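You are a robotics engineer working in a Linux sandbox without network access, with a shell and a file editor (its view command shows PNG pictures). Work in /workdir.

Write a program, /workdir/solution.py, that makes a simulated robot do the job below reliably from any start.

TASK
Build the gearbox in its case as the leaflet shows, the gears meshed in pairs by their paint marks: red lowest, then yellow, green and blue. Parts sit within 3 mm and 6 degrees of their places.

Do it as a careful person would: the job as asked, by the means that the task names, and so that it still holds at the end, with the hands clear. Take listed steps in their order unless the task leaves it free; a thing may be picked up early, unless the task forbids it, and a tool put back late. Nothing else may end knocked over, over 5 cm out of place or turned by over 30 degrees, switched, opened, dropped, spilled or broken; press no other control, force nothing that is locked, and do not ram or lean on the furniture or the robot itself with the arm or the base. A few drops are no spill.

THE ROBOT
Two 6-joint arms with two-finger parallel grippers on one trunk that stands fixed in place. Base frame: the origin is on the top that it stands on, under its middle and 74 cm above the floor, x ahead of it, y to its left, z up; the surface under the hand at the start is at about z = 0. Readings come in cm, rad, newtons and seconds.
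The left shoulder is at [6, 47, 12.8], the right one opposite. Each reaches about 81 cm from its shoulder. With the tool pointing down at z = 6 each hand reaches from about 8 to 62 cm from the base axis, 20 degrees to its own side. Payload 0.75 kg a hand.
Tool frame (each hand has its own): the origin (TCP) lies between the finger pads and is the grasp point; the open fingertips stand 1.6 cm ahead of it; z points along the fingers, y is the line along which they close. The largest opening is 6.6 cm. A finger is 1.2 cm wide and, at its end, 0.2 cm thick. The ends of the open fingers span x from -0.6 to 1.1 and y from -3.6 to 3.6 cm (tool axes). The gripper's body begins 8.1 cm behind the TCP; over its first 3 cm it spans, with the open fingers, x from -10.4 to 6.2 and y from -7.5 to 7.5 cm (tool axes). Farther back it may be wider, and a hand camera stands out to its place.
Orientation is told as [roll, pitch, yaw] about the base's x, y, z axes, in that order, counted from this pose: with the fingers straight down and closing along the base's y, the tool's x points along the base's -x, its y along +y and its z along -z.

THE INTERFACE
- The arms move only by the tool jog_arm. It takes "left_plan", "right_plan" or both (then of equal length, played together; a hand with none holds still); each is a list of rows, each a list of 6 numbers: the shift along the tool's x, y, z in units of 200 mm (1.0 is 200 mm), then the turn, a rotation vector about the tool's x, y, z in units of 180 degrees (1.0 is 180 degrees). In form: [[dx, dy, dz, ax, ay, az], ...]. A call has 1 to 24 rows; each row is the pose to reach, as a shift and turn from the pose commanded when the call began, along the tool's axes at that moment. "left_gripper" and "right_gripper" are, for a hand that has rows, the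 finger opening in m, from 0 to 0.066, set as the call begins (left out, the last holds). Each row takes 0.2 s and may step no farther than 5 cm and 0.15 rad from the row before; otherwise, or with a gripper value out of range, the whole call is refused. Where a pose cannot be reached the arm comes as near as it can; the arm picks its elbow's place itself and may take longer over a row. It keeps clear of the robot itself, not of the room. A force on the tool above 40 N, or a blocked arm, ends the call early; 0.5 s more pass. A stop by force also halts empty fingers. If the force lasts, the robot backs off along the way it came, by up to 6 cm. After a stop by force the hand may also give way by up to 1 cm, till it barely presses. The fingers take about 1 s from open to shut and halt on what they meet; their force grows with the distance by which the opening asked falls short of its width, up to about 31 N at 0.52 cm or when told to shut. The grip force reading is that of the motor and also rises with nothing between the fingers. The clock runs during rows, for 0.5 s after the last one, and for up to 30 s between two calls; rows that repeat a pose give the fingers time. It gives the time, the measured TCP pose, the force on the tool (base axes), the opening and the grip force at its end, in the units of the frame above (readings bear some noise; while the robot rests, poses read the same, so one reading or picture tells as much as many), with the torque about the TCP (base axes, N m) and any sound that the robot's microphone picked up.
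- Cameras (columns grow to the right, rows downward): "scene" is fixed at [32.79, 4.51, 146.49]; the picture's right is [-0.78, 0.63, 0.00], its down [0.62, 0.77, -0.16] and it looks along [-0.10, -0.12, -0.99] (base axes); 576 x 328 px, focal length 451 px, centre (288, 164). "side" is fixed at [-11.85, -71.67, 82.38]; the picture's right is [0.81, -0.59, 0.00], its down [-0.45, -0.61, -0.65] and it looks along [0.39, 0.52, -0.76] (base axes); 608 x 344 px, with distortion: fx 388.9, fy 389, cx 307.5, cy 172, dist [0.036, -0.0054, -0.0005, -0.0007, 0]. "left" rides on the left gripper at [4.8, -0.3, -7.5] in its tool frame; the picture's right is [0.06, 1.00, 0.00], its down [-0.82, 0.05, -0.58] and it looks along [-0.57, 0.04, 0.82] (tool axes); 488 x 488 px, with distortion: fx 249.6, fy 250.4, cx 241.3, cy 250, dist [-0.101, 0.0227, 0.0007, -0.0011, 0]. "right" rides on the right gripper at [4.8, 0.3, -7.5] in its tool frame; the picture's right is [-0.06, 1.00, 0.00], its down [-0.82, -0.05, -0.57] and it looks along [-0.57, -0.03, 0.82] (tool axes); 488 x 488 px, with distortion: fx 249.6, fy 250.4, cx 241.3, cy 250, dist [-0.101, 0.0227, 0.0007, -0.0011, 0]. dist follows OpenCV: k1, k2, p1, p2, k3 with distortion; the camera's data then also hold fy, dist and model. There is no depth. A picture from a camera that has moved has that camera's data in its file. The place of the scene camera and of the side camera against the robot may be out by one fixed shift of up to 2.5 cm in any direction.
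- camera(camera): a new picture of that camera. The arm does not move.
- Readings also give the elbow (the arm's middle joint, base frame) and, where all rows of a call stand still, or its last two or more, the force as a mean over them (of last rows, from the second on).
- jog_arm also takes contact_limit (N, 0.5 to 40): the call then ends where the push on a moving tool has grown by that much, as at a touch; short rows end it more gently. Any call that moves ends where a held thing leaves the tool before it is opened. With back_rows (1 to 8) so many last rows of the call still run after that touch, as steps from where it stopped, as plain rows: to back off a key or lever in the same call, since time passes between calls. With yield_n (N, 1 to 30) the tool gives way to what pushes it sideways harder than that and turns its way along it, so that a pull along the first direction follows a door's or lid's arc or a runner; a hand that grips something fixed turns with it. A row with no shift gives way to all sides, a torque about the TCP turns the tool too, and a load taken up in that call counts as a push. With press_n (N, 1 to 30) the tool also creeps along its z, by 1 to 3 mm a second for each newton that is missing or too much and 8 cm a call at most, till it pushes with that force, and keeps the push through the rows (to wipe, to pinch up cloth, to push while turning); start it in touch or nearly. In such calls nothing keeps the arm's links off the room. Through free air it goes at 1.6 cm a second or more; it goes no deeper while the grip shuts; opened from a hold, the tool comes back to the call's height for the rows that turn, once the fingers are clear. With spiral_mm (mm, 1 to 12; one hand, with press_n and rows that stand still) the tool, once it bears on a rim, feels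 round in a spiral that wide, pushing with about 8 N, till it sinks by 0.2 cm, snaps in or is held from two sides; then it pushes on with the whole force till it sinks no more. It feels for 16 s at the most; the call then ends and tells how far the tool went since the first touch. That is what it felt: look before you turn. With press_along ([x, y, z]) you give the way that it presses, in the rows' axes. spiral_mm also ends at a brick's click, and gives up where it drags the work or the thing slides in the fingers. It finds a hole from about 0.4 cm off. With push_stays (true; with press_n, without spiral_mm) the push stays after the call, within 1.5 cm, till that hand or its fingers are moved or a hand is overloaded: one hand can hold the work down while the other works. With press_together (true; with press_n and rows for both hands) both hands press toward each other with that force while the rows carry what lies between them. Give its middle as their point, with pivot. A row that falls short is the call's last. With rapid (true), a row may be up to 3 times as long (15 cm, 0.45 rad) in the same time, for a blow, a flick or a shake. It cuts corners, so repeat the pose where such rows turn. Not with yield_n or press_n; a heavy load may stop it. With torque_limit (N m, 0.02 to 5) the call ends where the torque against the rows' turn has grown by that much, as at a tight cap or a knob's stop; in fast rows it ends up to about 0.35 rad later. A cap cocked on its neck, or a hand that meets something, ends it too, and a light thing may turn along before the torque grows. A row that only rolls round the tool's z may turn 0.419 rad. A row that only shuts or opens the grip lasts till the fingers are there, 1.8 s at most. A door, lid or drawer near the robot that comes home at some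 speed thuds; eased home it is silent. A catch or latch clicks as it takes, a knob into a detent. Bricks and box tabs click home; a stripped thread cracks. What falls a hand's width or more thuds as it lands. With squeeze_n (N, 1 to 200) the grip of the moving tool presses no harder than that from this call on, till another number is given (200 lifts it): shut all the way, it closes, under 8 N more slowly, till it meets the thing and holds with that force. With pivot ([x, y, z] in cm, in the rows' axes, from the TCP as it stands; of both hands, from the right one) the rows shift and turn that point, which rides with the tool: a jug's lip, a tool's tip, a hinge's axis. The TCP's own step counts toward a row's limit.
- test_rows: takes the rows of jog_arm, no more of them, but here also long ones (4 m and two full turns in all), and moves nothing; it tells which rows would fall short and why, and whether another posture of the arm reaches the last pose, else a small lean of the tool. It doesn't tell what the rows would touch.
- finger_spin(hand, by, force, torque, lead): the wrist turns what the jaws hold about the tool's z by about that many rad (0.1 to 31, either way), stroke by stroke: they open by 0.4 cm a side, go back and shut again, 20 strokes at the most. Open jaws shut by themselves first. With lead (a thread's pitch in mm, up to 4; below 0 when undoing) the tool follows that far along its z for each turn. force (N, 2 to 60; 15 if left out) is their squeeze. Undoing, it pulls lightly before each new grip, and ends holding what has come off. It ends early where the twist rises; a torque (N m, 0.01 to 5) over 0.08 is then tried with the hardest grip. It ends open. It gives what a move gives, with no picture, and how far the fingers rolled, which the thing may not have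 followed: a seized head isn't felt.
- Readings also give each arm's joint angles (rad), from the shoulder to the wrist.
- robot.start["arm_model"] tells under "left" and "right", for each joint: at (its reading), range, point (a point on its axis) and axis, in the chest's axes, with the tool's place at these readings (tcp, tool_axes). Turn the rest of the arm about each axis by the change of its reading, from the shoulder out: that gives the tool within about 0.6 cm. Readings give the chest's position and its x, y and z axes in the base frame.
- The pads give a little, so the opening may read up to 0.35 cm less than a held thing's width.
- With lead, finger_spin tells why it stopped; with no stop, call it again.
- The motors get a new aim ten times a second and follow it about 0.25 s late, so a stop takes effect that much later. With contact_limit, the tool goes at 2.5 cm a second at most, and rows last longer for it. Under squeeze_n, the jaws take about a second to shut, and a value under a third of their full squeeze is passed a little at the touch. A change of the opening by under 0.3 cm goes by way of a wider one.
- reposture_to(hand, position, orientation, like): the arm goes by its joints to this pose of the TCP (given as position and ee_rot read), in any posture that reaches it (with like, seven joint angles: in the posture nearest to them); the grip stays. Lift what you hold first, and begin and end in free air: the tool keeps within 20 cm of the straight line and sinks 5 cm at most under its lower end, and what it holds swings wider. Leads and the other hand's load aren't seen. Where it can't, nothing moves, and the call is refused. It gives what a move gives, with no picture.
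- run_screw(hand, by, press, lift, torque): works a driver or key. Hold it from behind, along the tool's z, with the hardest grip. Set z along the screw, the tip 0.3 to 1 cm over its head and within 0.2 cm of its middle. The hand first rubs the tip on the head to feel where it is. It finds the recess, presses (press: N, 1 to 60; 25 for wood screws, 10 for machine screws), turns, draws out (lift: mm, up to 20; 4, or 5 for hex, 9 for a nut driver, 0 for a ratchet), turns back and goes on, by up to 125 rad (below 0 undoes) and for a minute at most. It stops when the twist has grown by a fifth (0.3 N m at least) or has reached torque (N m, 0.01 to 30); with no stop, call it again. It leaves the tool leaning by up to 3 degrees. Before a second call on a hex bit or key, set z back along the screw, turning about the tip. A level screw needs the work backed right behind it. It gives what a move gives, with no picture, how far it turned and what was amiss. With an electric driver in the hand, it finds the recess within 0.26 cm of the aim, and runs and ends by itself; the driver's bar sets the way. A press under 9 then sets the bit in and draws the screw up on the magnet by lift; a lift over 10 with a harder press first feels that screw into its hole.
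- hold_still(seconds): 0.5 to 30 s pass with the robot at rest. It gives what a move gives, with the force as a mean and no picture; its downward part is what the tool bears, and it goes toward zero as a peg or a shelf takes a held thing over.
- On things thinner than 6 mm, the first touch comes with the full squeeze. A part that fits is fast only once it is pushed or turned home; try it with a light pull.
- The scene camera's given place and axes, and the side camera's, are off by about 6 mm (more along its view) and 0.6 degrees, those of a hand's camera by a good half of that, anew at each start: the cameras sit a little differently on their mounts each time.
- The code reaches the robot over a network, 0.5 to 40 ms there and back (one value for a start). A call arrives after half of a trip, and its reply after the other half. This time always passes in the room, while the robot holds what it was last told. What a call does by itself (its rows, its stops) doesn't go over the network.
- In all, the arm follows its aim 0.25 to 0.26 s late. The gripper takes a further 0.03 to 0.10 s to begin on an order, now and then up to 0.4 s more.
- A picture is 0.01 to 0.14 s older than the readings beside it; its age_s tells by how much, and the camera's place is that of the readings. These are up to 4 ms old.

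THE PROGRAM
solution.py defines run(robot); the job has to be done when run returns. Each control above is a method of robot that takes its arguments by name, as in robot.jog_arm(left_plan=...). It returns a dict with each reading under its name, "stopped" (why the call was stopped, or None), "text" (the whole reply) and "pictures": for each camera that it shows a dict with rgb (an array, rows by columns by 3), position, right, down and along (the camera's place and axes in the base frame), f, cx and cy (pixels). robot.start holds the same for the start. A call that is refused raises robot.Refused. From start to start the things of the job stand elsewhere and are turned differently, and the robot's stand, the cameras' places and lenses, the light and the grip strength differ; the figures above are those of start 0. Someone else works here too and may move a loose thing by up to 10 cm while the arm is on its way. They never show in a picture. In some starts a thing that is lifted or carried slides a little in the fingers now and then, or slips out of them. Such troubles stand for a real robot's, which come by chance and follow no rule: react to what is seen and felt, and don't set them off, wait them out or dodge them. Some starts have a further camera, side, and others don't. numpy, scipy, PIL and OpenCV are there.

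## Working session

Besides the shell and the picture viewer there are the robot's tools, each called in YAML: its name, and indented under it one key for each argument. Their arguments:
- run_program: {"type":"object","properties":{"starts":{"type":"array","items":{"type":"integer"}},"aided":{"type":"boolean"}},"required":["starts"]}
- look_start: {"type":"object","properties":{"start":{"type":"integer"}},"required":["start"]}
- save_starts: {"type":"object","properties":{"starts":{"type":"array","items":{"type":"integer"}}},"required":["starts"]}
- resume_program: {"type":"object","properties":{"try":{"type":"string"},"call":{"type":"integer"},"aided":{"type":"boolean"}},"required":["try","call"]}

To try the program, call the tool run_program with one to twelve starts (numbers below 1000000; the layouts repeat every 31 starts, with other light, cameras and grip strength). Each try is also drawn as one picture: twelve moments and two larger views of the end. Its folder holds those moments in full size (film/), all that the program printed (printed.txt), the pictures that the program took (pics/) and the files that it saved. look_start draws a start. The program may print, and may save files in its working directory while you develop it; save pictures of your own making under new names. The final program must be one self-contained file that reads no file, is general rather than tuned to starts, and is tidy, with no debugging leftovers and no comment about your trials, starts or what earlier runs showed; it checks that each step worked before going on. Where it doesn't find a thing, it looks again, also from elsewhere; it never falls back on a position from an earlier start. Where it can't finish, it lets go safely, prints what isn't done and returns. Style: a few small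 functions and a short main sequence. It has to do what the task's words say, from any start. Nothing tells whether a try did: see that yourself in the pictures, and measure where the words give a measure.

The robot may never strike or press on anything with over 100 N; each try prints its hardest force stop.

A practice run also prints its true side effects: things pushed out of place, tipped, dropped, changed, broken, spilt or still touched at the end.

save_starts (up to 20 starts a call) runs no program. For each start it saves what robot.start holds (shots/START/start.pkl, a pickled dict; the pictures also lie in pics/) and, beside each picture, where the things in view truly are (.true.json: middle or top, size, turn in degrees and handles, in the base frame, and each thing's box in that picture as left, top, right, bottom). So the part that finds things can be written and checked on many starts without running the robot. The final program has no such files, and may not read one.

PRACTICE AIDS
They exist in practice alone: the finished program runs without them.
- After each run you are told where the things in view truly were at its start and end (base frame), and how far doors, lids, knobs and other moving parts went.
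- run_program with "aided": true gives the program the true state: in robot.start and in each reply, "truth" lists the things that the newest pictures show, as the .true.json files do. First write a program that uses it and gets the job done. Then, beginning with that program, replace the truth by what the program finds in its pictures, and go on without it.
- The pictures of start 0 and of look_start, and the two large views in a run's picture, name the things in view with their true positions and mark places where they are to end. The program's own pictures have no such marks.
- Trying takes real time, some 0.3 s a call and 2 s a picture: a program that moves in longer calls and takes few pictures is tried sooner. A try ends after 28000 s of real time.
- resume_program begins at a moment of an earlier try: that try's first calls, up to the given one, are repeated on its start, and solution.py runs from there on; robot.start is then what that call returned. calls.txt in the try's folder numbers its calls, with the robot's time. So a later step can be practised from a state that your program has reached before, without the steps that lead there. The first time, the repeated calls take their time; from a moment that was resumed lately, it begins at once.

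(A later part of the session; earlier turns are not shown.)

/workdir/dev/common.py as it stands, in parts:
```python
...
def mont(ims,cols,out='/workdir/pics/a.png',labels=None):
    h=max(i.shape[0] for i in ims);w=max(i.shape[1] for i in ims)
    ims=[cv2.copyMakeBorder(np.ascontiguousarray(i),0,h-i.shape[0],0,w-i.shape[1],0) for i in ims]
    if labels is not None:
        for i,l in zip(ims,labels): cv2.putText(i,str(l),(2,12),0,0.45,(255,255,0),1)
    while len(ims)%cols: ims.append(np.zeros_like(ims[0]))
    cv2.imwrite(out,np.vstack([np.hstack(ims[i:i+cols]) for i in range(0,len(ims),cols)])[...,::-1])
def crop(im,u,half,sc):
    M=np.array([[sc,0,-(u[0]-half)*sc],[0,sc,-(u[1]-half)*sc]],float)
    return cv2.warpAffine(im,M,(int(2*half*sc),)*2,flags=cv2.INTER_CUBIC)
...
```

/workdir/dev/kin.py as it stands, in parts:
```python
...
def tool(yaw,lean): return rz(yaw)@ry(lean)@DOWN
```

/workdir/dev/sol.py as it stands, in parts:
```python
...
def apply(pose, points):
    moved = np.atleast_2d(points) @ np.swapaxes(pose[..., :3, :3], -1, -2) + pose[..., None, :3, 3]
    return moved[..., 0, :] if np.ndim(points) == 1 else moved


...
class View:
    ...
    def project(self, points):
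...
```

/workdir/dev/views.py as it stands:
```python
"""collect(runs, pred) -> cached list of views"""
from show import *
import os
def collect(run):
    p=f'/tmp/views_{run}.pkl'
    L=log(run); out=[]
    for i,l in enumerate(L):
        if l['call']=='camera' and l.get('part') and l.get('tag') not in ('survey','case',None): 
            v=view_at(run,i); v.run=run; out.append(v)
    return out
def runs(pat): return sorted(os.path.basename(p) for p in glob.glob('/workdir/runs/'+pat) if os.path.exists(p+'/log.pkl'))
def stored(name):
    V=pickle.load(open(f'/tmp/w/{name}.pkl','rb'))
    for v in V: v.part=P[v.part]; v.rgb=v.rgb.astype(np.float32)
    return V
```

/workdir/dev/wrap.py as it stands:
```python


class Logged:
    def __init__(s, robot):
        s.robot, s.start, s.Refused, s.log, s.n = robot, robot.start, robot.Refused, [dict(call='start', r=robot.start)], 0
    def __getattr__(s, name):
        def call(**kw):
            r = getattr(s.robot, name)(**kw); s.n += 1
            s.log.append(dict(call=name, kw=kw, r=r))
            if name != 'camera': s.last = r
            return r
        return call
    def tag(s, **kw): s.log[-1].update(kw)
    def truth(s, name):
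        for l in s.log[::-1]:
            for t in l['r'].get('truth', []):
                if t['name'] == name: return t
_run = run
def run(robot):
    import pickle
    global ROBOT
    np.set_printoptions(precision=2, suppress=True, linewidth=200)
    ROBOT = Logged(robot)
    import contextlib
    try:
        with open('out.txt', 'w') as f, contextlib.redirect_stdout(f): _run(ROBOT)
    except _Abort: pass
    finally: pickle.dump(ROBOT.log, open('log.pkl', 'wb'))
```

View /workdir/pics/a.png

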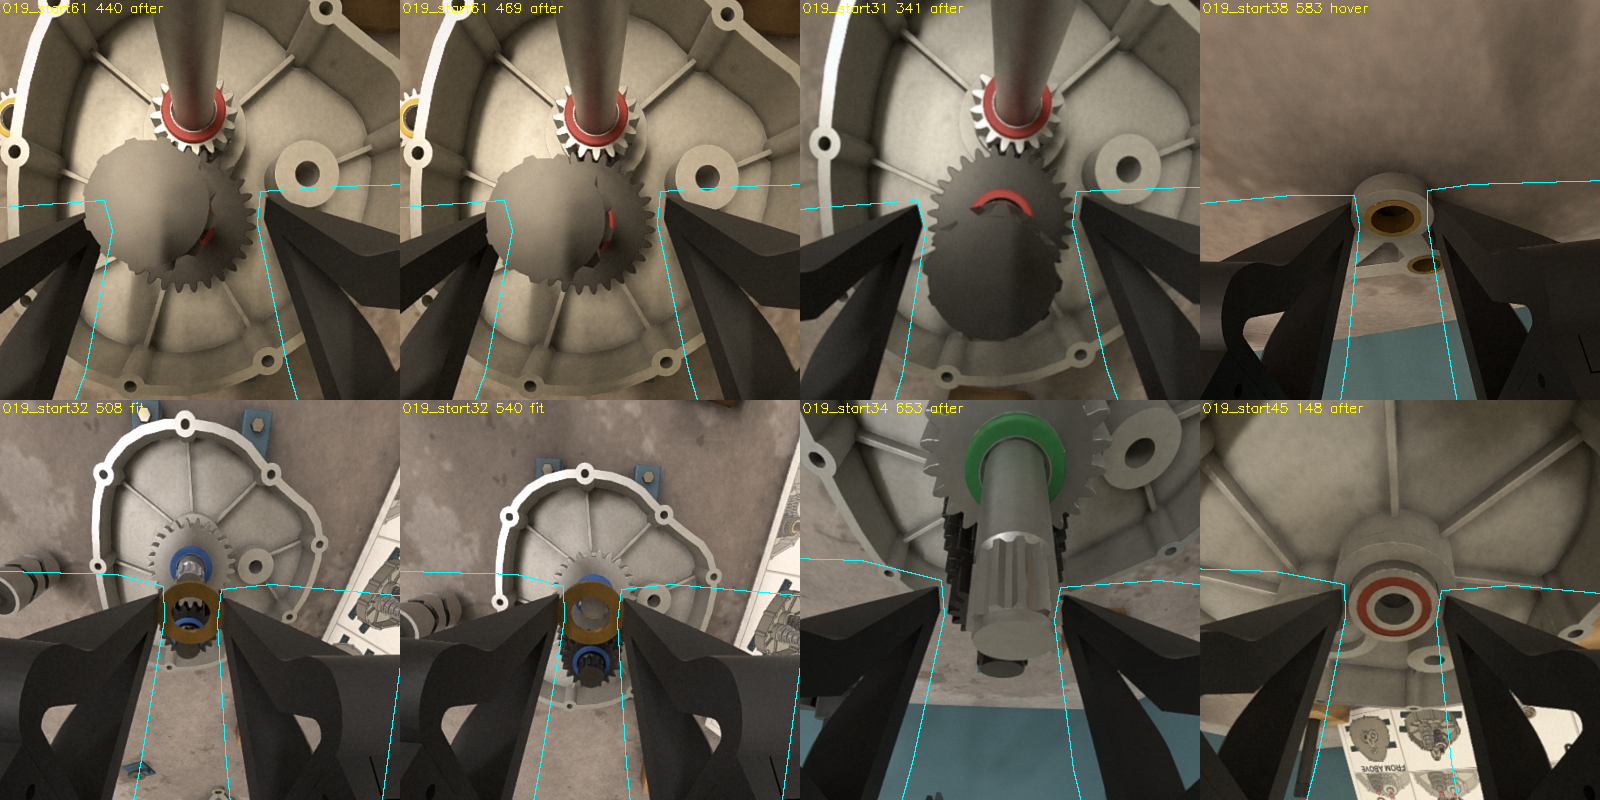

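```bash
cd /workdir/dev; cat > store.py <<'E'
"""store.py name runpat[,runpat] word[,word]"""
from views import *
out=[]
for pat in sys.argv[2].split(','):
  for run in runs(pat+'*'):
    out+=[v for v in collect(run) if any(w in v.part.name for w in sys.argv[3].split(','))]
for v in out: v.part=v.part.name; v.arm.robot=None; v.rgb=v.rgb.astype(np.float16)
pickle.dump(out,open(f'/tmp/w/{sys.argv[1]}.pkl','wb')); print(len(out))
E
python3 store.py wp 019 washer,plate; cat > /tmp/g.py <<'E'
from views import *
ims=[];lab=[];n={}
V=stored('wp')
for v in V:
    k=(v.run,v.part.name); n[k]=n.get(k,-1)+1
    if 'washer' in v.part.name and n[k] in (1,4) :
        t=v.truth[v.part.name]; p=v.tool@v.arm.held if v.tag=='fit' else v.state['places'][v.part.name]
        ims.append(crop(v.raw,v.project(p[None,:3,3])[0],50,2.6)); lab.append(f"{v.run[-2:]} {v.i} {v.part.name[:5]}")
for v in V:
    if 'plate' in v.part.name and v.run[-2:] in('32','50'):
        k=(v.run,'p'); n[k]=n.get(k,-1)+1
        if n[k] not in (0,2,4,5): continue
        p=v.tool@v.arm.held if v.tag=='fit' else v.state['places'][v.part.name]
        ims.append(crop(v.raw,v.project(S.apply(p,np.array([[-3,-.8,.5]])))[0],130,1)); lab.append(f"{v.run[-2:]} {v.i} {v.tag}")
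mont(ims,6,labels=lab)
E
PYTHONPATH=$PYTHONPATH:. python3 /tmp/g.py; for s in 32 38 47 50; do awk '/=====.*(washer|plate)/{p=1;print} /=====.*drum/{p=0} p&&/see/{printf "%s", $0} /DONE/{if(p)print ""}' ../runs/019_start$s/out.txt | sed 's/  */ /g; s/ see [a-z]*/;/g; s/0\././g' | cut -c1-330; done
```

```text
75
[493 785s] ===== small shaft washer T[28.0, 46.3, 1.5] tilt 0 z[1.4, 1.6]
; .96 [.01 .04 .09]; .96 [-.04 . -.04]; .96 [ .02 -.01 .01]; .87 [-.07 .05 -.08]; .87 [ .02 -.01 .35 -.1 ]; .84 [ .02 -. .01]; .85 [ .03 -.03 .56 -.21]; .85 [-.02 . -. ]; .85 [-. -. -.02 .03]; .85 [-. -. .02]; .85 [-. . -.05 .03]; .84 [-.01 .01 -.13]; .84 [ .01 -. .21 -.25]; .49 [ .14 -.07 -.23]; .5 [ .1 -.01 -. .21]
[621 1023s] ===== large shaft washer T[28.7, -36.9, 1.5] tilt 0 z[1.4, 1.6]
; .95 [ .02 -.08 -.03]; .92 [ .01 -.01 -. ]; .92 [ .02 .01 -.05]; .78 [ .04 -.05 -.01]; .78 [ .01 -.01 .06 -.01]; .8 [-.01 -.02 .17]; .8 [ .01 -.01 .08 -.08]; .65 [-.09 . -.22]; .65 [ . . -.02 -.04]
[679 1114s] ===== bearing plate T[46.5, -46.7, .5] tilt 0 z[.0, .9]
; .43 [ .27 .02 -.04]; .45 [.03 .05 .38]; .39 [-.29 .27 .01]; .57 [-.07 -.02 -.67]; .68 [-.05 .03 .02]; .69 [-.02 .01 -.12]; .52 [ .01 .07 -.01]; .52 [ . . -.01]; .52 [-. . .]; .52 [ .01 -.02 .19 -.01]; .51 [-.02 -.01 . ]; .51 [-.01 . -.02]; .51 [ . -. -.]; .51 [-. -. .01 -. ]; .48 [ .16 .14 -. ]; .48 [. . .03]; .48 [ . -. -.]; 
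[476 750s] ===== small shaft washer T[32.3, 41.0, 1.5] tilt 0 z[1.4, 1.6]
; .96 [-.02 .06 -.06]; .97 [.04 .01 .03]; .97 [-.02 -.02 -.08]; .86 [ .12 .05 -.07]; .87 [ .01 .03 .3 -.07]; .85 [ .02 -.02 -.16]; .85 [-. . -. .01]; .64 [ .05 .04 -.07]; .64 [-.02 .02 .05 -.06]
[507 797s] ===== large shaft washer T[33.3, -3.2, 1.5] tilt 0 z[1.4, 1.6]
; .95 [-.06 .01 .24]; .94 [-.02 -.02 -.01]; .94 [.01 .01 .01]; .84 [-.01 .09 -.19]; .85 [ . .01 -.02 .06]; .81 [ . -.01 .09]; .81 [-. . -.02 -.01]; .67 [ .02 .12 -.23]; .67 [ . . -.02 -.03]
[567 890s] ===== bearing plate T[35.2, -47.3, .5] tilt 0 z[.0, .9]
; .54 [ .12 .17 -.01]; .54 [ .03 -.01 .2 ]; .52 [ .05 -.15 .02]; .52 [ . -.01 .05]; .42 [-.01 -.02 -. ]; .43 [ . -. .01]; .39 [-.03 -.01 -.01]; .39 [-.01 -. -.04]; .39 [ . .01 -. ]; .39 [-. -. -.02 . ]The bearing plate: it is not to be seen in the fingers.; .7 [-.13 -. .01]; .73 [-.03 . -.27]; .65 [-.05 .01 . ]; .65 [ . -. -.01]
[495 780s] ===== small shaft washer T[48.2, 42.2, 1.5] tilt 0 z[1.4, 1.6]
; .97 [-.2 -.05 .14]; .96 [-.01 .01 -.05]; .96 [-.03 -.01 -. ]; .87 [ .04 .11 -.05]; .87 [-. . -.08 .01]; .87 [ .03 -.01 .08]; .88 [-. .01 .26 -.06]; .67 [-.01 . -.12]; .68 [-.01 .01 .1 -.04]
[524 825s] ===== large shaft washer T[48.0, -41.7, 1.5] tilt 0 z[1.4, 1.6]
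; .97 [ .09 -.02 .05]; .96 [-. -.05 .01]; .96 [ .02 .02 -.01]; .87 [-.38 .1 .19]; .87 [ . .01 .24 -.03]; .77 [-.03 -.1 .31]; .78 [ .01 -.01 .37 -.06]; .65 [ .02 . -.4 ]; .65 [-.01 -.01 .07 -.03]
[516 841s] ===== small shaft washer T[31.5, 37.1, 1.5] tilt 0 z[1.4, 1.6]
; .96 [ .13 -.12 .15]; .96 [-.01 -.02 -.09]; .97 [-.02 -. -.08]; .87 [-.03 -.16 .04]; .88 [ .01 .01 .09 -.04]; .86 [ .02 -.01 -.12]; .87 [ .01 .03 .34 -.07]; .64 [ .03 -.11 -.31]; .65 [ . . .03 -.02]
[549 892s] ===== large shaft washer T[27.6, -39.9, 1.5] tilt 0 z[1.4, 1.6]
; .96 [ .01 .02 -.06]; .96 [-.02 -.01 . ]; .96 [-.03 . -.02]; .86 [ .01 -.06 .04]; .86 [ .01 -. .16 -.05]; .72 [ .01 .06 -.2 ]; .72 [-.01 -.01 .13 -.05]; .29 [-.27 -.03 1.3 ]; .65 [ .23 -.11 .37 .39]; .51 [ .08 .03 -1.35]; .8 [-.08 .02 .45 -.26]; .64 [ .18 -.1 -.31]; .65 [-.02 .02 .15 -.08]
[645 1051s] ===== bearing plate T[15.5, -9.0, .5] tilt 0 z[.0, .9]
; .71 [-.03 .05 -.01]; .72 [-.02 -.02 -.16]; .67 [-.09 -.02 .01]; .67 [-.01 -. -.03]; .57 [ .02 .08 -.01]; .57 [-.01 -. -.05]; .51 [-.11 -.04 -.01]; .51 [-.02 -.01 -.08]; .51 [-.01 -. . ]; .51 [.01 . . . ]; .48 [-.04 .06 .01]; .48 [ . -.01 .02]; .48 [-. -.01 -. ]; .48 [.01 . .02 . ]; .42 [.13 .21 .01]; .43 [-.05 . -.23]; .43 [. 
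```

View /workdir/pics/a.png

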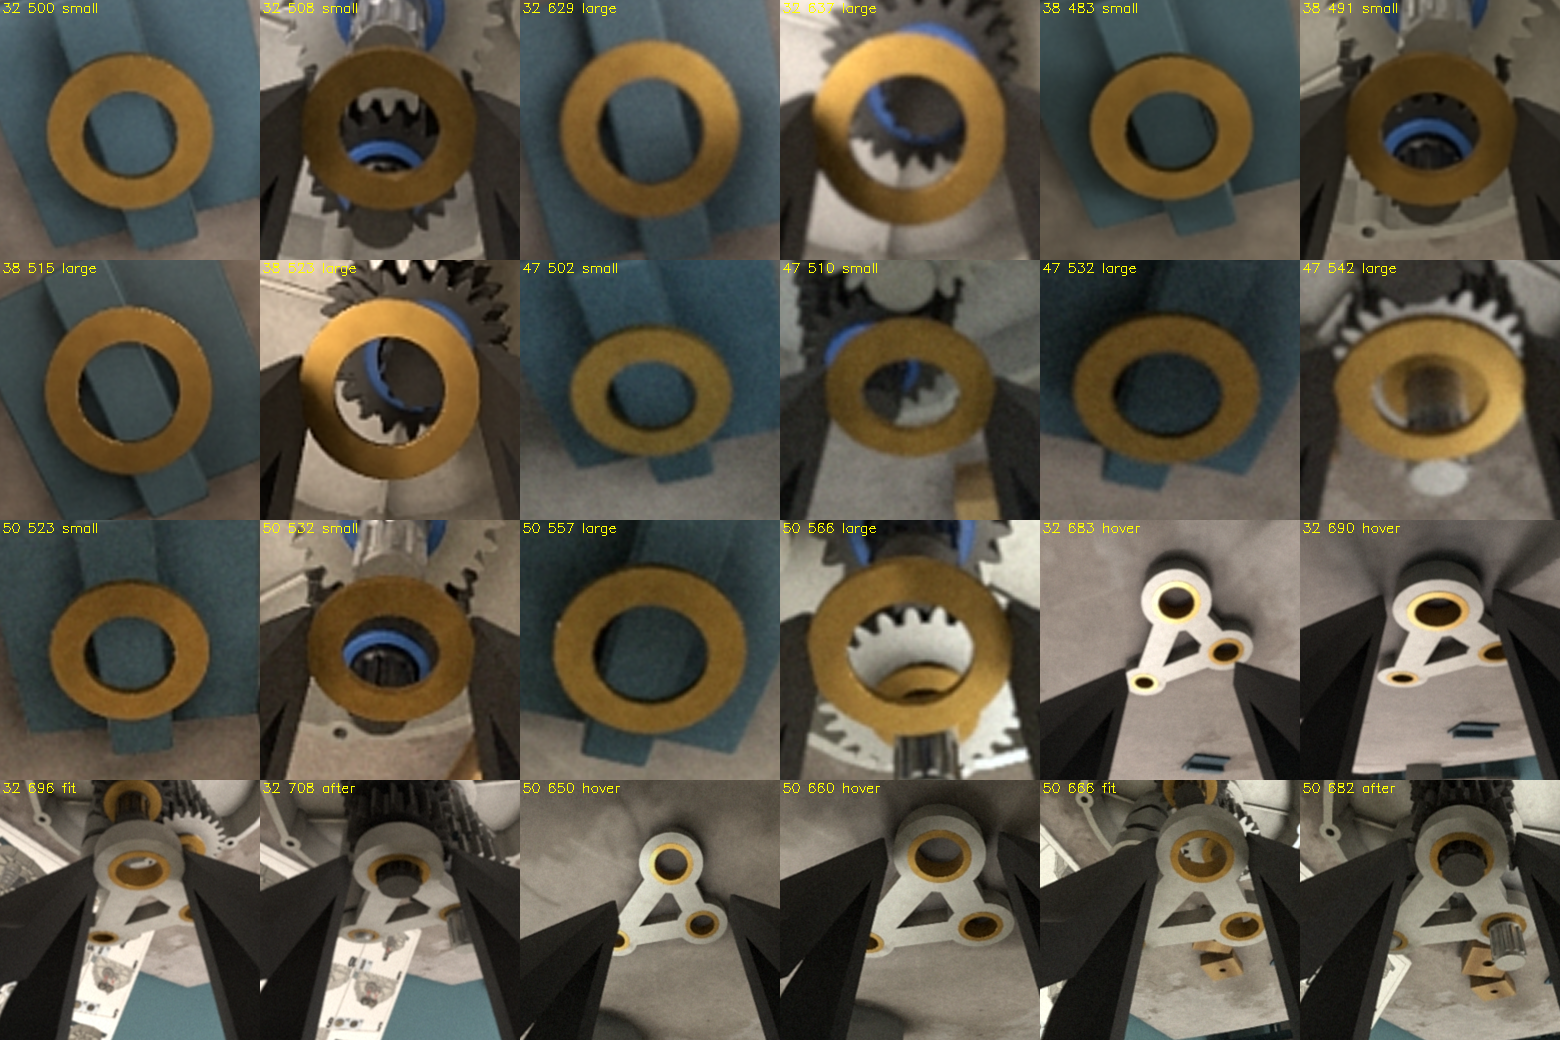

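```bash
cd /workdir/dev; ls; wc -l src/*; cat build.sh; cat src/10_geometry.py src/20_arm.py
```

```text
build.sh
cache.py
cal_005.pkl
calls.py
cases.pkl
chk1.py
chk2.py
chk3.py
common.py
cover.py
d1.py
d2.py
det.py
dith.py
dry.py
ed.py
errfit.py
evalfind.py
fake.py
feas.py
jf2.py
jf3.py
jfit.py
kin.py
lay.py
lib0.py
lib1.py
meas.py
mont.py
offcal.py
sfm.py
sfm_005.pkl
show.py
slide.py
sol.py
spy.py
src
store.py
t.py
t2.py
tagged.py
tr.py
views.py
wrap.py
x1.py
x2.py
x3.py
x4.py
x5.py
x6.py
x_base.py
x_cal.py
x_dither.py
x_fit.py
x_survey.py
   99 src/10_geometry.py
  121 src/20_arm.py
  132 src/30_view.py
   83 src/40_case.py
  120 src/45_faces.py
  129 src/50_parts.py
  127 src/60_plan.py
  141 src/70_bench.py
  170 src/80_work.py
 1122 total
#!/bin/bash
# build.sh [experiment.py]: library (+ experiment) + logging wrapper -> solution.py; library alone -> dev/sol.py
cd /workdir/dev; cat src/*.py > sol.py; cat sol.py $@ wrap.py > ../solution.py; python3 -c "import ast;ast.parse(open('/workdir/solution.py').read())"
"""Builds the gearbox in its case with two arms and their hand cameras.

Lengths are in cm and angles in rad; poses are 4 x 4 matrices in the base frame.
"""
import itertools
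from dataclasses import dataclass

import cv2
import numpy as np
from scipy.optimize import linear_sum_assignment
from scipy.spatial.transform import Rotation


class Trouble(Exception):
    """A step did not work."""


# ---------------------------------------------------------------- geometry

X, Y, Z = np.eye(3)
inv, norm = np.linalg.inv, np.linalg.norm
chance = np.random.default_rng(0)


def turn(axis, angle):
    """Turn about x, y or z (0, 1, 2); an array of angles gives an array of poses."""
    i, j = (axis + 1) % 3, (axis + 2) % 3
    pose = np.tile(np.eye(4), np.shape(angle) + (1, 1))
    pose[..., i, i] = pose[..., j, j] = np.cos(angle)
    pose[..., j, i], pose[..., i, j] = np.sin(angle), -np.sin(angle)
    return pose


def shift(by):
    pose = np.tile(np.eye(4), np.shape(by)[:-1] + (1, 1))
    pose[..., :3, 3] = by
    return pose


def flat(x, y, yaw=0.0, z=0.0):
    return shift([x, y, z]) @ turn(2, yaw)


def twist(vector):
    """The pose of a shift and a rotation vector."""
    pose = shift(vector[..., :3])
    pose[..., :3, :3] = Rotation.from_rotvec(vector[..., 3:]).as_matrix()
    return pose


def between(a, b):
    """The shift and rotation vector that lead from pose a to pose b, in a's axes."""
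    step = inv(a) @ b
    return np.concatenate([step[..., :3, 3], Rotation.from_matrix(step[..., :3, :3]).as_rotvec()], -1)


def apply(pose, points):
    moved = np.atleast_2d(points) @ np.swapaxes(pose[..., :3, :3], -1, -2) + pose[..., None, :3, 3]
    return moved[..., 0, :] if np.ndim(points) == 1 else moved


def heading(vector):
    return np.arctan2(vector[1], vector[0])


def wrap(angle, period=2 * np.pi):
    return (angle + period / 2) % period - period / 2


def spokes(count):
    angles = np.arange(count) * 2 * np.pi / count
    return np.c_[np.cos(angles), np.sin(angles), np.zeros(count)]


def square(centre, half, cell):
    steps = np.arange(-half, half, cell)
    return centre + steps[:, None, None] * X + steps[None, :, None] * Y


def circle(centre, radius, count, facing=1):
    """An outline: rows of a point and the normal there, facing outward (1) or inward (-1)."""
    return np.c_[centre + radius * spokes(count), facing * spokes(count)]


def placed(pose, outline):
    return np.c_[apply(pose, outline[:, :3]), outline[:, 3:] @ pose[:3, :3].T]


def robust_fit(misfit, guess, scale, rounds=6):
    """Least squares in which errors well beyond the scale count for little."""
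    values = np.array(guess, float)
    for _ in range(rounds):
        errors = misfit(values)
        slopes = np.array([misfit(values + step) - errors for step in 1e-3 * np.eye(len(values))]) / 1e-3
        weighted = slopes / (1 + errors ** 2 / max(scale, 2 * np.median(np.abs(errors))) ** 2)
        values -= np.linalg.lstsq(weighted @ slopes.T, weighted @ errors, rcond=None)[0]
    return values


# ---------------------------------------------------------------- arms

UPPER_ARM, FOREARM, HAND, ELBOW_CRANK = 30.585, 30.0, 19.97, 0.19596
JOINT_LOW = np.array([-3.0, -1.6, 0.55, -2.9, 0.25, -2.9])
JOINT_HIGH = np.array([3.0, 1.15, 2.95, 2.9, 2.12, 2.9])
ROW_UNITS = np.repeat([20.0, np.pi], 3)
PINCH = np.array([0.25, 0, 1.1])


def hand(yaw, lean):
    """The tool pointing down, turned by yaw and leaning toward its own camera's side."""
    return turn(2, yaw) @ turn(1, np.pi + lean)


class Arm:
    """One arm. Joints and poses are the true ones: the readings plus calibrated offsets."""

    def __init__(self, robot, side):
        self.robot, self.side = robot, side
        model, chest = robot.start["arm_model"][side], np.array(robot.start["chest position"])
        self.shoulder = chest + model["point"][1]
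        self.signs = np.where([1, 0, 0, 1, 0, 1], np.sign(model["axis"][0][2]), 1)
        tool = shift(chest + model["tcp"])
        tool[:3, :3] = np.transpose(model["tool_axes"])
        self.mount = twist(between(tool, camera_pose(robot.start["pictures"][side])))
        self.offsets, self.mount_error = np.zeros((2, 6))
        self.sag = np.array([0, -0.01, -0.012, 0, 0, 0])
        self.white = np.ones(3, np.float32)
        self.part = self.held = None
        self.read(robot.start)
        drooping = self.forward(self.motors + self.sag)
        self.aim = self.inverse(shift(drooping[:3, 3]) @ hand(heading(-drooping[:3, 0]), 0.0))

    def forward(self, q):
        q = np.moveaxis(q, -1, 0)
        return (shift(self.shoulder) @ turn(2, q[0]) @ turn(1, q[1] + ELBOW_CRANK) @ shift(UPPER_ARM * Z)
                @ turn(1, q[2] - ELBOW_CRANK) @ shift(FOREARM * Z)
                @ turn(2, q[3]) @ turn(1, q[4]) @ turn(2, q[5]) @ shift(HAND * Z))

    def inverse(self, pose):
        x, y, z = np.moveaxis(pose[..., :3, 3] - HAND * pose[..., :3, 2] - self.shoulder, -1, 0)
        cosine = (x * x + y * y + z * z - UPPER_ARM ** 2 - FOREARM ** 2) / (2 * UPPER_ARM * FOREARM)
        bend, waist = np.arccos(np.clip(cosine, -1, 1)), np.arctan2(y, x)
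        upper = np.arctan2(np.hypot(x, y), z) - np.arctan2(FOREARM * np.sin(bend), UPPER_ARM + FOREARM * np.cos(bend))
        wrist = turn(1, -upper - bend) @ turn(2, -waist) @ pose
        return np.stack([waist, upper - ELBOW_CRANK, bend + ELBOW_CRANK, np.arctan2(wrist[..., 1, 2], wrist[..., 0, 2]),
                         np.arccos(np.clip(wrist[..., 2, 2], -1, 1)), np.arctan2(wrist[..., 2, 1], -wrist[..., 2, 0])], -1)

    def slack(self, pose):
        """How far the tightest joint is from its end at these poses; negative out of reach."""
        q = self.inverse(pose)
        return np.minimum(q - JOINT_LOW, JOINT_HIGH - q).min(-1)

    def rates(self, q, point):
        """How a point that rides with the tool moves with each joint."""
        moved = self.forward(np.vstack([q, q + 1e-5 * np.eye(6)])) @ np.r_[point, 1]
        return (moved[1:] - moved[0])[:, :3].T / 1e-5

    def read(self, reply):
        """Takes in a reply; the tool's position is told more finely than the joints and refines them."""
        q = np.delete(reply[self.side + "_joint angles"], 2) * self.signs
        rest = reply[self.side + "_position"] - self.forward(q)[:3, 3]
        self.motors = q + np.linalg.pinv(self.rates(q, np.zeros(3))) @ rest
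        self.width = reply[self.side + "_width"]

    @property
    def joints(self):
        return self.motors + self.offsets

    @property
    def pose(self):
        return self.forward(self.joints)

    def send(self, aims, **options):
        """Plays joint aims as rows."""
        for first in range(0, len(aims), 24):
            batch = np.array(aims[first:first + 24])
            rows = between(self.forward(self.aim), self.forward(batch)) / ROW_UNITS
            try:
                reply = self.robot.jog_arm(**{self.side + "_plan": rows.tolist()}, **options)
            except self.robot.Refused as refusal:
                raise Trouble(f"a move was refused ({refusal})") from refusal
            self.read(reply)
            stopped = reply["stopped"] or ("out of reach" if "out of reach" in reply["text"] else None)
            self.aim = self.motors if stopped else batch[-1]
            if stopped:
                raise Trouble(f"the {self.side} arm was stopped ({stopped})")

    def follow(self, path):
        self.send(path - self.offsets + self.sag)

    def line(self, goal, step=1.5):
        way = between(self.pose, goal)
        count = int(max(norm(way[:3]) / step, norm(way[3:]) / 0.06)) + 1
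        self.follow(self.inverse(self.pose @ twist(np.linspace(0, way, count + 1)[1:])))

    def stir(self, aim, width=0.5, swing=0.0):
        """Moves the aim while circling and twisting ever less, which frees the joints of their friction."""
        share = np.arange(1, 9) / 8
        circling = width * np.minimum(2 - 2 * share, 1) * np.exp(8j * np.pi / 3 * share)
        poses = self.forward(self.aim + np.minimum(2 * share, 1)[:, None] * (aim - self.aim))
        centres = shift(apply(poses, PINCH))
        moves = shift(np.c_[circling.real, circling.imag, 0 * share]) @ turn(2, swing * np.sin(2 * np.pi * share))
        self.send(self.inverse(centres @ moves @ inv(centres) @ poses))

    def settle(self, goal, point=PINCH, within=0.12):
        """Stirs the tool to the goal till a point of it is in place, and so learns the arm's sag."""
        self.line(shift(0.3 * Z) @ goal)
        for _ in range(4):
            self.stir(self.inverse(goal) - self.offsets + self.sag)
            self.sag = np.clip(self.aim - self.motors, -0.04, 0.04)
            if norm((apply(self.pose, point) - apply(goal, point)) * [1, 1, 0.7]) < within:
                return

    def grip(self, width):
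        self.send([self.aim], **{self.side + "_gripper": float(np.clip(width / 100, 0, 0.066))})

    def look(self):
        return View(self.robot.camera(camera=self.side)["pictures"][self.side], self)
```

```bash
cd /workdir/dev; cat src/30_view.py src/40_case.py src/45_faces.py
```

```text
# ---------------------------------------------------------------- pictures

FINGER_HULL = np.array([[0.95, -0.08, 1.8], [-0.45, -0.08, 1.8], [0.95, 0.5, 1.8], [3.1, 0.2, -3.2],
                        [3.1, 3.2, -3.2], [-3.1, 0.2, -3.2], [-3.1, 0.2, -7.0], [-3.1, 3.2, -7.0]])


def camera_pose(picture):
    pose = shift(picture["position"])
    pose[:3, :3] = Rotation.from_matrix(np.c_[picture["right"], picture["down"], picture["along"]]).as_matrix()
    return pose


class View:
    """A picture and its camera. What the fingers hide, or the frame cuts off, reads as NaN."""

    def __init__(self, picture, arm=None):
        self.arm, self.pose = arm, camera_pose(picture)
        self.focal = np.float32([picture["f"], picture.get("fy", picture["f"])])
        self.centre = np.float32([picture["cx"], picture["cy"]])
        self.lens = np.float32(picture.get("dist", np.zeros(5)))
        self.rgb = picture["rgb"].astype(np.float32)
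        if arm:
            self.motors = arm.inverse(self.pose @ inv(arm.mount))
            self.locate()
            for side in (1, -1):
                corners = self.project(apply(self.tool, (FINGER_HULL + arm.width / 2 * Y) * [1, side, 1]))
                cv2.fillConvexPoly(self.rgb, cv2.convexHull(corners.astype(np.int32)), (np.nan,) * 3)

    def locate(self):
        """Works out where the camera stood from the arm's present calibration."""
        self.tool = self.arm.forward(self.motors + self.arm.offsets)
        self.pose = self.tool @ self.arm.mount @ twist(self.arm.mount_error)

    def project(self, points):
        x, y, depth = np.moveaxis((points - self.pose[:3, 3]) @ self.pose[:3, :3], -1, 0).astype(np.float32, "C")
        depth = np.maximum(depth, 0.5 * np.sqrt(x * x + y * y) + 1e-6)
        x, y = x / depth, y / depth
        k1, k2, p1, p2, k3 = self.lens
        r = x * x + y * y
        gain = 1 + r * (k1 + r * (k2 + r * k3)) + 2 * (p1 * y + p2 * x)
        return np.stack([x * gain + p2 * r, y * gain + p1 * r], -1) * self.focal + self.centre

    def colours(self, pixels):
        return cv2.remap(self.rgb, pixels.astype(np.float32), None, cv2.INTER_LINEAR, borderValue=(np.nan,) * 3)

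    def shows(self, points):
        """The share of these points that is in sight."""
        return np.isfinite(self.colours(self.project(points[None]))).mean()

    def from_above(self, centre, half, cell):
        """The level plane through centre as a square picture, and the place of each of its cells."""
        places = square(centre, half, cell)
        return self.colours(self.project(places)), places

    def edges(self, outline, reach, tint):
        """For each point of an outline, where the tint rises most steeply along its normal.

        Returns the pixels, the normals in the picture and the steepness (0 where nothing is seen).
        """
        points, normals = outline[:, :3], outline[:, 3:]
        at = self.project(points)
        across = (self.project(points + 0.01 * np.cross(normals, Z)) - at)[:, ::-1] * [1, -1]
        across /= norm(across, axis=1, keepdims=True) + 1e-12
        across *= np.sign(np.sum(across * (self.project(points + 0.01 * normals) - at), 1, keepdims=True))
        steps = np.arange(-reach - 1.25, reach + 1.3, 0.25)
        profile = self.colours(at[:, None] + steps[:, None] * across[:, None]) @ tint
        rise = profile[:, 8:] - profile[:, :-8]
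        rise[np.isnan(rise).any(1)] = 0
        best = rise[:, 1:-1].argmax(1) + 1
        before, peak, after = (rise[np.arange(len(at)), best + k] for k in (-1, 0, 1))
        offset = steps[best + 4] + np.clip((before - after) / np.minimum(before + after - 2 * peak, -1e-6), -1, 1) / 8
        return at + offset[:, None] * across, across, np.where(peak >= np.maximum(before, after), peak, 0)


class Match:
    """The edges of a picture that lie near a thing's outline."""

    def __init__(self, view, pose, outline, reach, tint, least):
        pixels, across, steepness = view.edges(placed(pose, outline), reach, tint)
        found = steepness > least
        self.view, self.points, self.pixels, self.across = view, outline[found, :3], pixels[found], across[found]

    def misfit(self, pose):
        return np.sum((self.view.project(apply(pose, self.points)) - self.pixels) * self.across, 1)


def blur(image, sigma):
    return cv2.GaussianBlur(image, (2 * int(2 * sigma) + 1,) * 2, sigma)


def around(image, radius, count):
    """The image as read at points on a circle round each cell."""
    return np.array([np.roll(image, tuple(np.rint(-radius * spoke[:2]).astype(int)), (0, 1)) for spoke in spokes(count)])


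def peaks(score, least, apart, most):
    """The cells of the highest local maxima, best first."""
    score = np.nan_to_num(score, nan=-1e9).astype(np.float32)
    rows, columns = np.nonzero((score > least) & (score == cv2.dilate(score, np.ones((2 * apart + 1,) * 2))))
    order = np.argsort(-score[rows, columns])[:most]
    return rows[order], columns[order]


def polygon(corners, z, spacing):
    """The outline of a level polygon whose corners run anticlockwise."""
    corners = np.c_[corners, np.full(len(corners), z)]
    rows = []
    for a, b in zip(corners, np.roll(corners, -1, 0)):
        count = int(norm(b - a) / spacing) + 1
        rows += [np.r_[a + (b - a) * (k + 0.5) / count, np.cross(b - a, Z) / norm(b - a)] for k in range(count)]
    return np.array(rows)


def search_outline(view, outline, centre, half, cell, yaws):
    """The level pose at which the picture's edges best run along an outline, and how well (up to 1)."""
    image, places = view.from_above(np.r_[centre[:2], outline[0, 2]], half, cell)
    along_x, along_y = np.gradient(blur(np.log(image + 15), 0.8), axis=(0, 1))
    field = np.nan_to_num(((along_x + 1j * along_y) ** 2).mean(2))
    field /= np.abs(field) + 0.025 ** 2
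    size = int(norm(outline[:, :2], axis=1).max() / cell) + 1
    best = (-1, None)
    for yaw in yaws:
        turned = placed(turn(2, yaw), outline)
        kernel = np.zeros((2 * size + 1,) * 2, complex)
        np.add.at(kernel, tuple(np.rint(turned[:, :2].T / cell).astype(int) + size), (turned[:, 3:5] @ [1, 1j]) ** 2)
        score = sum(cv2.filter2D(part(field).copy(), -1, part(kernel) / len(outline), borderType=cv2.BORDER_CONSTANT)
                    for part in (np.real, np.imag))
        if score.max() > best[0]:
            best = score.max(), flat(*places.reshape(-1, 3)[score.argmax(), :2], yaw)
    return best


# ---------------------------------------------------------------- the case, and calibration on it

GREY = np.full(3, 1 / 3, np.float32)
RIM_TOP, BOSS_TOP, POCKET_FLOOR = 5.8, 4.67, 4.1
INPUT_AXIS, OUTPUT_AXIS, DRUM_AXIS = (0.0, 2.2), (0.0, -2.2), (5.6, 0.8)
RIM = np.array([[-7.149, -6.592], [-7.8, -3.25], [-8.002, 0.273], [-7.75, 3.7], [-6.770, 7.050], [-4.7, 9.4],
                [-1.052, 10.281], [2.55, 9.8], [5.212, 7.870], [8.6, 5.95], [10.244, 3.452], [10.5, 0.2],
                [9.489, -3.294], [7.0, -5.8], [4.579, -8.179], [1.65, -9.8], [-1.819, -10.245], [-5.3, -9.15]])
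BOLT_HOLES = RIM[::2]
CLAMPS = list(itertools.product((-4.5, 4.5), (-11.3, -9.8, 9.8, 11.3), [1.6]))
RIM_OUTLINE = np.vstack([circle([x, y, RIM_TOP], radius, 16, facing) for x, y in BOLT_HOLES
                         for radius, facing in ((0.297, 1), (0.728, -1))])
BOSS_OUTLINE = np.vstack([circle([*axis, BOSS_TOP], radius, 32, facing) for axis, radii in (
    (INPUT_AXIS, (1.776, 2.464)), (OUTPUT_AXIS, (2.024, 2.712)), (DRUM_AXIS, (0.602, 1.602)))
    for radius, facing in zip(radii, (1, -1))])
CASE_OUTLINE = np.vstack([RIM_OUTLINE, BOSS_OUTLINE])
CALIBRATION_SPREAD = np.array([0.02, 0.01, 0.015, 0.08, 0.03, 0.08, 0.3, 0.3, 0.3, 0.008, 0.008, 0.008])


def dark_holes(view, centre, half):
    """The places of small dark holes at the height of the case's rim."""
    image, places = view.from_above(np.r_[centre[:2], RIM_TOP], half, 0.08)
    grey = blur(image @ GREY, 1.2)
    collar = around(grey, 0.5 / 0.08, 8).min(0)
    return places[peaks((collar - grey) / (collar + 10), 0.1, 10, 50)]


def match_bolt_holes(holes, near=None):
    """Lays the pattern of bolt holes over seen holes; returns the case's pose and the matched pairs."""
    seen, model = holes[:, 0] + 1j * holes[:, 1], BOLT_HOLES @ [1, 1j]
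    a, b, i, j = np.ix_(*map(range, (len(seen), len(seen), 9, 9)))
    spin = (seen[a] - seen[b]) / (model[i] - model[j] + 1e-9)
    origin = seen[a] - spin * model[i]
    likely = (np.abs(np.abs(spin) - 1) < 0.09) & (i < j)
    if near is not None:
        likely &= (np.abs(origin - near[:2, 3] @ [1, 1j]) < 5) & (np.abs(spin - near[:2, 0] @ [1, 1j]) < 0.35)
    if not likely.any():
        return None, [], []
    spin, origin = spin[likely], origin[likely]
    gaps = np.abs((origin[:, None] + spin[:, None] * model)[..., None] - seen)
    best = np.clip(1 - gaps.min(2) ** 2 / 0.5, 0, 1).sum(1).argmax()
    pairs = np.flatnonzero(gaps[best].min(1) < 0.7)
    pose = flat(origin[best].real, origin[best].imag, np.angle(spin[best]))
    return pose, np.c_[BOLT_HOLES[pairs], np.full(len(pairs), RIM_TOP)], holes[gaps[best].argmin(1)[pairs]]


@dataclass
class Sighting:
    """Points of a thing and the pixels at which a picture shows them."""
    view: View
    points: np.ndarray
    pixels: np.ndarray

    def misfit(self, pose):
        return (self.view.project(apply(pose, self.points)) - self.pixels).ravel()


def adjust(arms, things, scale):
    """Fits the arms' joint offsets and camera mounts to (pose, matches) of level things; returns their poses."""
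    views = {match.view for _, matches in things for match in matches}
    count = 12 * len(arms)

    def adopt(values):
        for arm, own in zip(arms, values[:count].reshape(-1, 2, 6)):
            arm.offsets, arm.mount_error = own
        for view in views:
            view.locate()
        return [pose @ flat(*move) for (pose, _), move in zip(things, values[count:].reshape(-1, 3))]

    def misfit(values):
        errors = [match.misfit(pose) for pose, (_, matches) in zip(adopt(values), things) for match in matches]
        return np.concatenate(errors + [0.4 * values[:count] / np.tile(CALIBRATION_SPREAD, len(arms)), 0.01 * values[count:]])

    guess = np.concatenate([np.r_[arm.offsets, arm.mount_error] for arm in arms] + [np.zeros(3 * len(things))])
    return adopt(robust_fit(misfit, guess, scale))



def white_of(views, case):
    """The colour that the case's grey floor has in these views."""
    floor = apply(case, 5.5 * spokes(60) + 2.5 * Z)[None]
    return np.nanmedian([view.colours(view.project(floor)) for view in views], (0, 1, 2))


# ---------------------------------------------------------------- recognising things

HUES = {"red": 0.1, "yellow": 0.68, "green": 2.35, "blue": -2.6}


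def known_mean(values):
    return np.nansum(values, 1, keepdims=True) / (np.isfinite(values).sum(1, keepdims=True, dtype=np.float32) + 1e-6)


@dataclass(eq=False)
class Face:
    """How a thing looks: points on it, how strongly each shows a tint (-1 to 1), and which way each faces."""
    tint: str
    points: np.ndarray
    values: np.ndarray
    weight: float = 1.0
    faint: float = 0.03
    normals: np.ndarray = None

    def strength(self, view, places):
        """The tint as seen at these places: a hue, lightness, or sameness with the face's own colour."""
        rgb = view.colours(view.project(places)) / view.arm.white
        if self.tint == "light":
            return np.log(rgb @ GREY + 0.15) / 2
        if self.tint == "plain":
            rgb = np.log(rgb + 0.15)
            rgb -= known_mean(rgb[:, self.values > 0.9])
            return 0.2 / (1 + 40 * np.sum((2 * rgb - rgb.mean(-1, keepdims=True)) ** 2, -1))
        phases = np.float32(np.arange(3) * 2 * np.pi / 3 - HUES[self.tint])
        return np.maximum(rgb @ np.cos(phases) - 1.5 * np.abs(rgb @ np.sin(phases)), 0)

    def likeness(self, view, poses):
        """For each pose, the correlation between this face and the picture."""
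        seen = self.strength(view, apply(poses, self.points))
        if self.normals is not None:
            eyes = apply(inv(poses), view.pose[:3, 3])
            seen[eyes @ self.normals.T < 0.3 * norm(eyes, axis=1, keepdims=True)] = np.nan
        seen, values = np.nan_to_num(seen - known_mean(seen)), self.values - self.values.mean()
        return seen @ values / norm(values) / np.sqrt(np.sum(seen ** 2 + self.faint ** 2, 1))

    def candidates(self, view, centre, half):
        """The places round centre where the picture resembles this level face."""
        cell, lift = 0.16, self.points[0, 2] * Z
        places = square(centre, half, cell)
        seen, values = np.nan_to_num(self.strength(view, places + lift)), self.values - self.values.mean()
        bins = (np.arange(-32, 34) - 0.5) * cell
        even, signed = (np.histogram2d(*self.points[:, :2].T, bins, weights=w)[0] / len(values) for w in (None, values))
        spread = np.sqrt(cv2.filter2D(seen ** 2, -1, even) - cv2.filter2D(seen, -1, even) ** 2 + self.faint ** 2)
        return places[peaks(cv2.filter2D(seen, -1, signed) / values.std() / spread, 0.4, 8, 8)]


def scatter(inner, outer, z, count=200):
    """Points strewn evenly between two radii, with their radii and bearings."""
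    radii, angles = np.linspace(max(inner, 0), outer, count), np.arange(count) * np.pi * (3 - 5 ** 0.5)
    return np.c_[radii * np.cos(angles), radii * np.sin(angles), np.broadcast_to(z, count)], radii, angles


def ring(tint, inner, outer, z, margin=0.3, centre=(0, 0), sign=1):
    points, radii, _ = scatter(inner - margin, outer + margin, z)
    depth = np.minimum(radii - inner, outer - radii)
    return Face(tint, points + [*centre, 0], sign * np.clip(4 * depth / margin, -1, 1))


def bore(tint, radius, z):
    """The inner edge of a coloured ring."""
    points, radii, _ = scatter(radius - 0.28, radius + 0.28, z)
    return Face(tint, points, np.clip(13 * (radii - radius), -1, 1))


def slab(tint, length, width, pose, margin, weight=1.0):
    points = scatter(0, np.hypot(length, width) / 2 + margin, 0, 800)[0]
    depth = np.min([length / 2, width / 2] - np.abs(points[:, :2]), 1)
    near = np.abs(depth) < margin
    return Face(tint, apply(pose, points[near]), np.clip(4 * depth[near] / margin, -1, 1), weight)


def teeth(radius, count, z):
    points, _, angles = scatter(radius - 0.4, radius - 0.15, z)
    return Face("light", points, np.cos(count * angles), 0.5)


def shade(own, beside, sign):
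    """Bright steel (1) or dark steel (-1), judged against what lies beside it."""
    return Face("light", np.vstack([own, beside]), sign * np.repeat([1, -1], [len(own), len(beside)]), 0.3, 0.3)


def ridge():
    """The ridge of a washer's rest, where the washer doesn't hide it."""
    points, radii, _ = scatter(0.3, 2.2, 0, 900)
    points = points[(np.abs(points[:, 0]) < 0.85) & (np.abs(radii - 1.2) > 0.45)]
    return Face("light", points, np.clip(10 * (0.57 - np.abs(points[:, 0])), -1, 1), 0.5)


def drum_skin():
    """The drum's two dark wavy grooves, its dark upper end and its light lower end."""
    side, _, angles = scatter(1.9, 1.9, np.linspace(2.4, 7.2, 500), 500)
    grooves = [z + 0.42 * np.clip(2 * wave(2 * angles), -1, 1) for z, wave in ((3.46, np.sin), (6.12, np.cos))]
    values = np.clip(6 * (np.abs(side[:, 2] - grooves).min(0) - 0.27), -1, 1)
    ends = np.repeat([-1, 1], 30)
    return Face("light", np.vstack([side, *(scatter(0.9, 1.4, z, 30)[0] for z in (1.0, 8.6))]), np.r_[values, -ends],
                normals=np.vstack([side * [1, 1, 0] / 1.9, ends[:, None] * Z]))


def best_pose(views, faces, frame, spread, inner=np.eye(4), tries=100):
    """Narrows down on the shift and turn of a frame at which the faces of a thing in it fit best.

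    Returns the likeness and the thing's pose.
    """
    def score(moves):
        poses = frame @ twist(moves) @ inner
        return sum(face.weight * face.likeness(view, poses) for face in faces for view in views)

    moves = chance.uniform(-1, 1, (3 * tries, 6)) * spread
    for share in (0.2, 0.1, 0.05, 0.025, 0.012):
        best = moves[np.argsort(-score(moves))[:5]]
        moves = np.vstack([best, np.repeat(best, tries // 5, 0) + chance.normal(0, share, (tries, 6)) * spread])
    scores = score(moves) / len(views) / sum(face.weight for face in faces)
    return scores.max(), frame @ twist(moves[scores.argmax()]) @ inner
```

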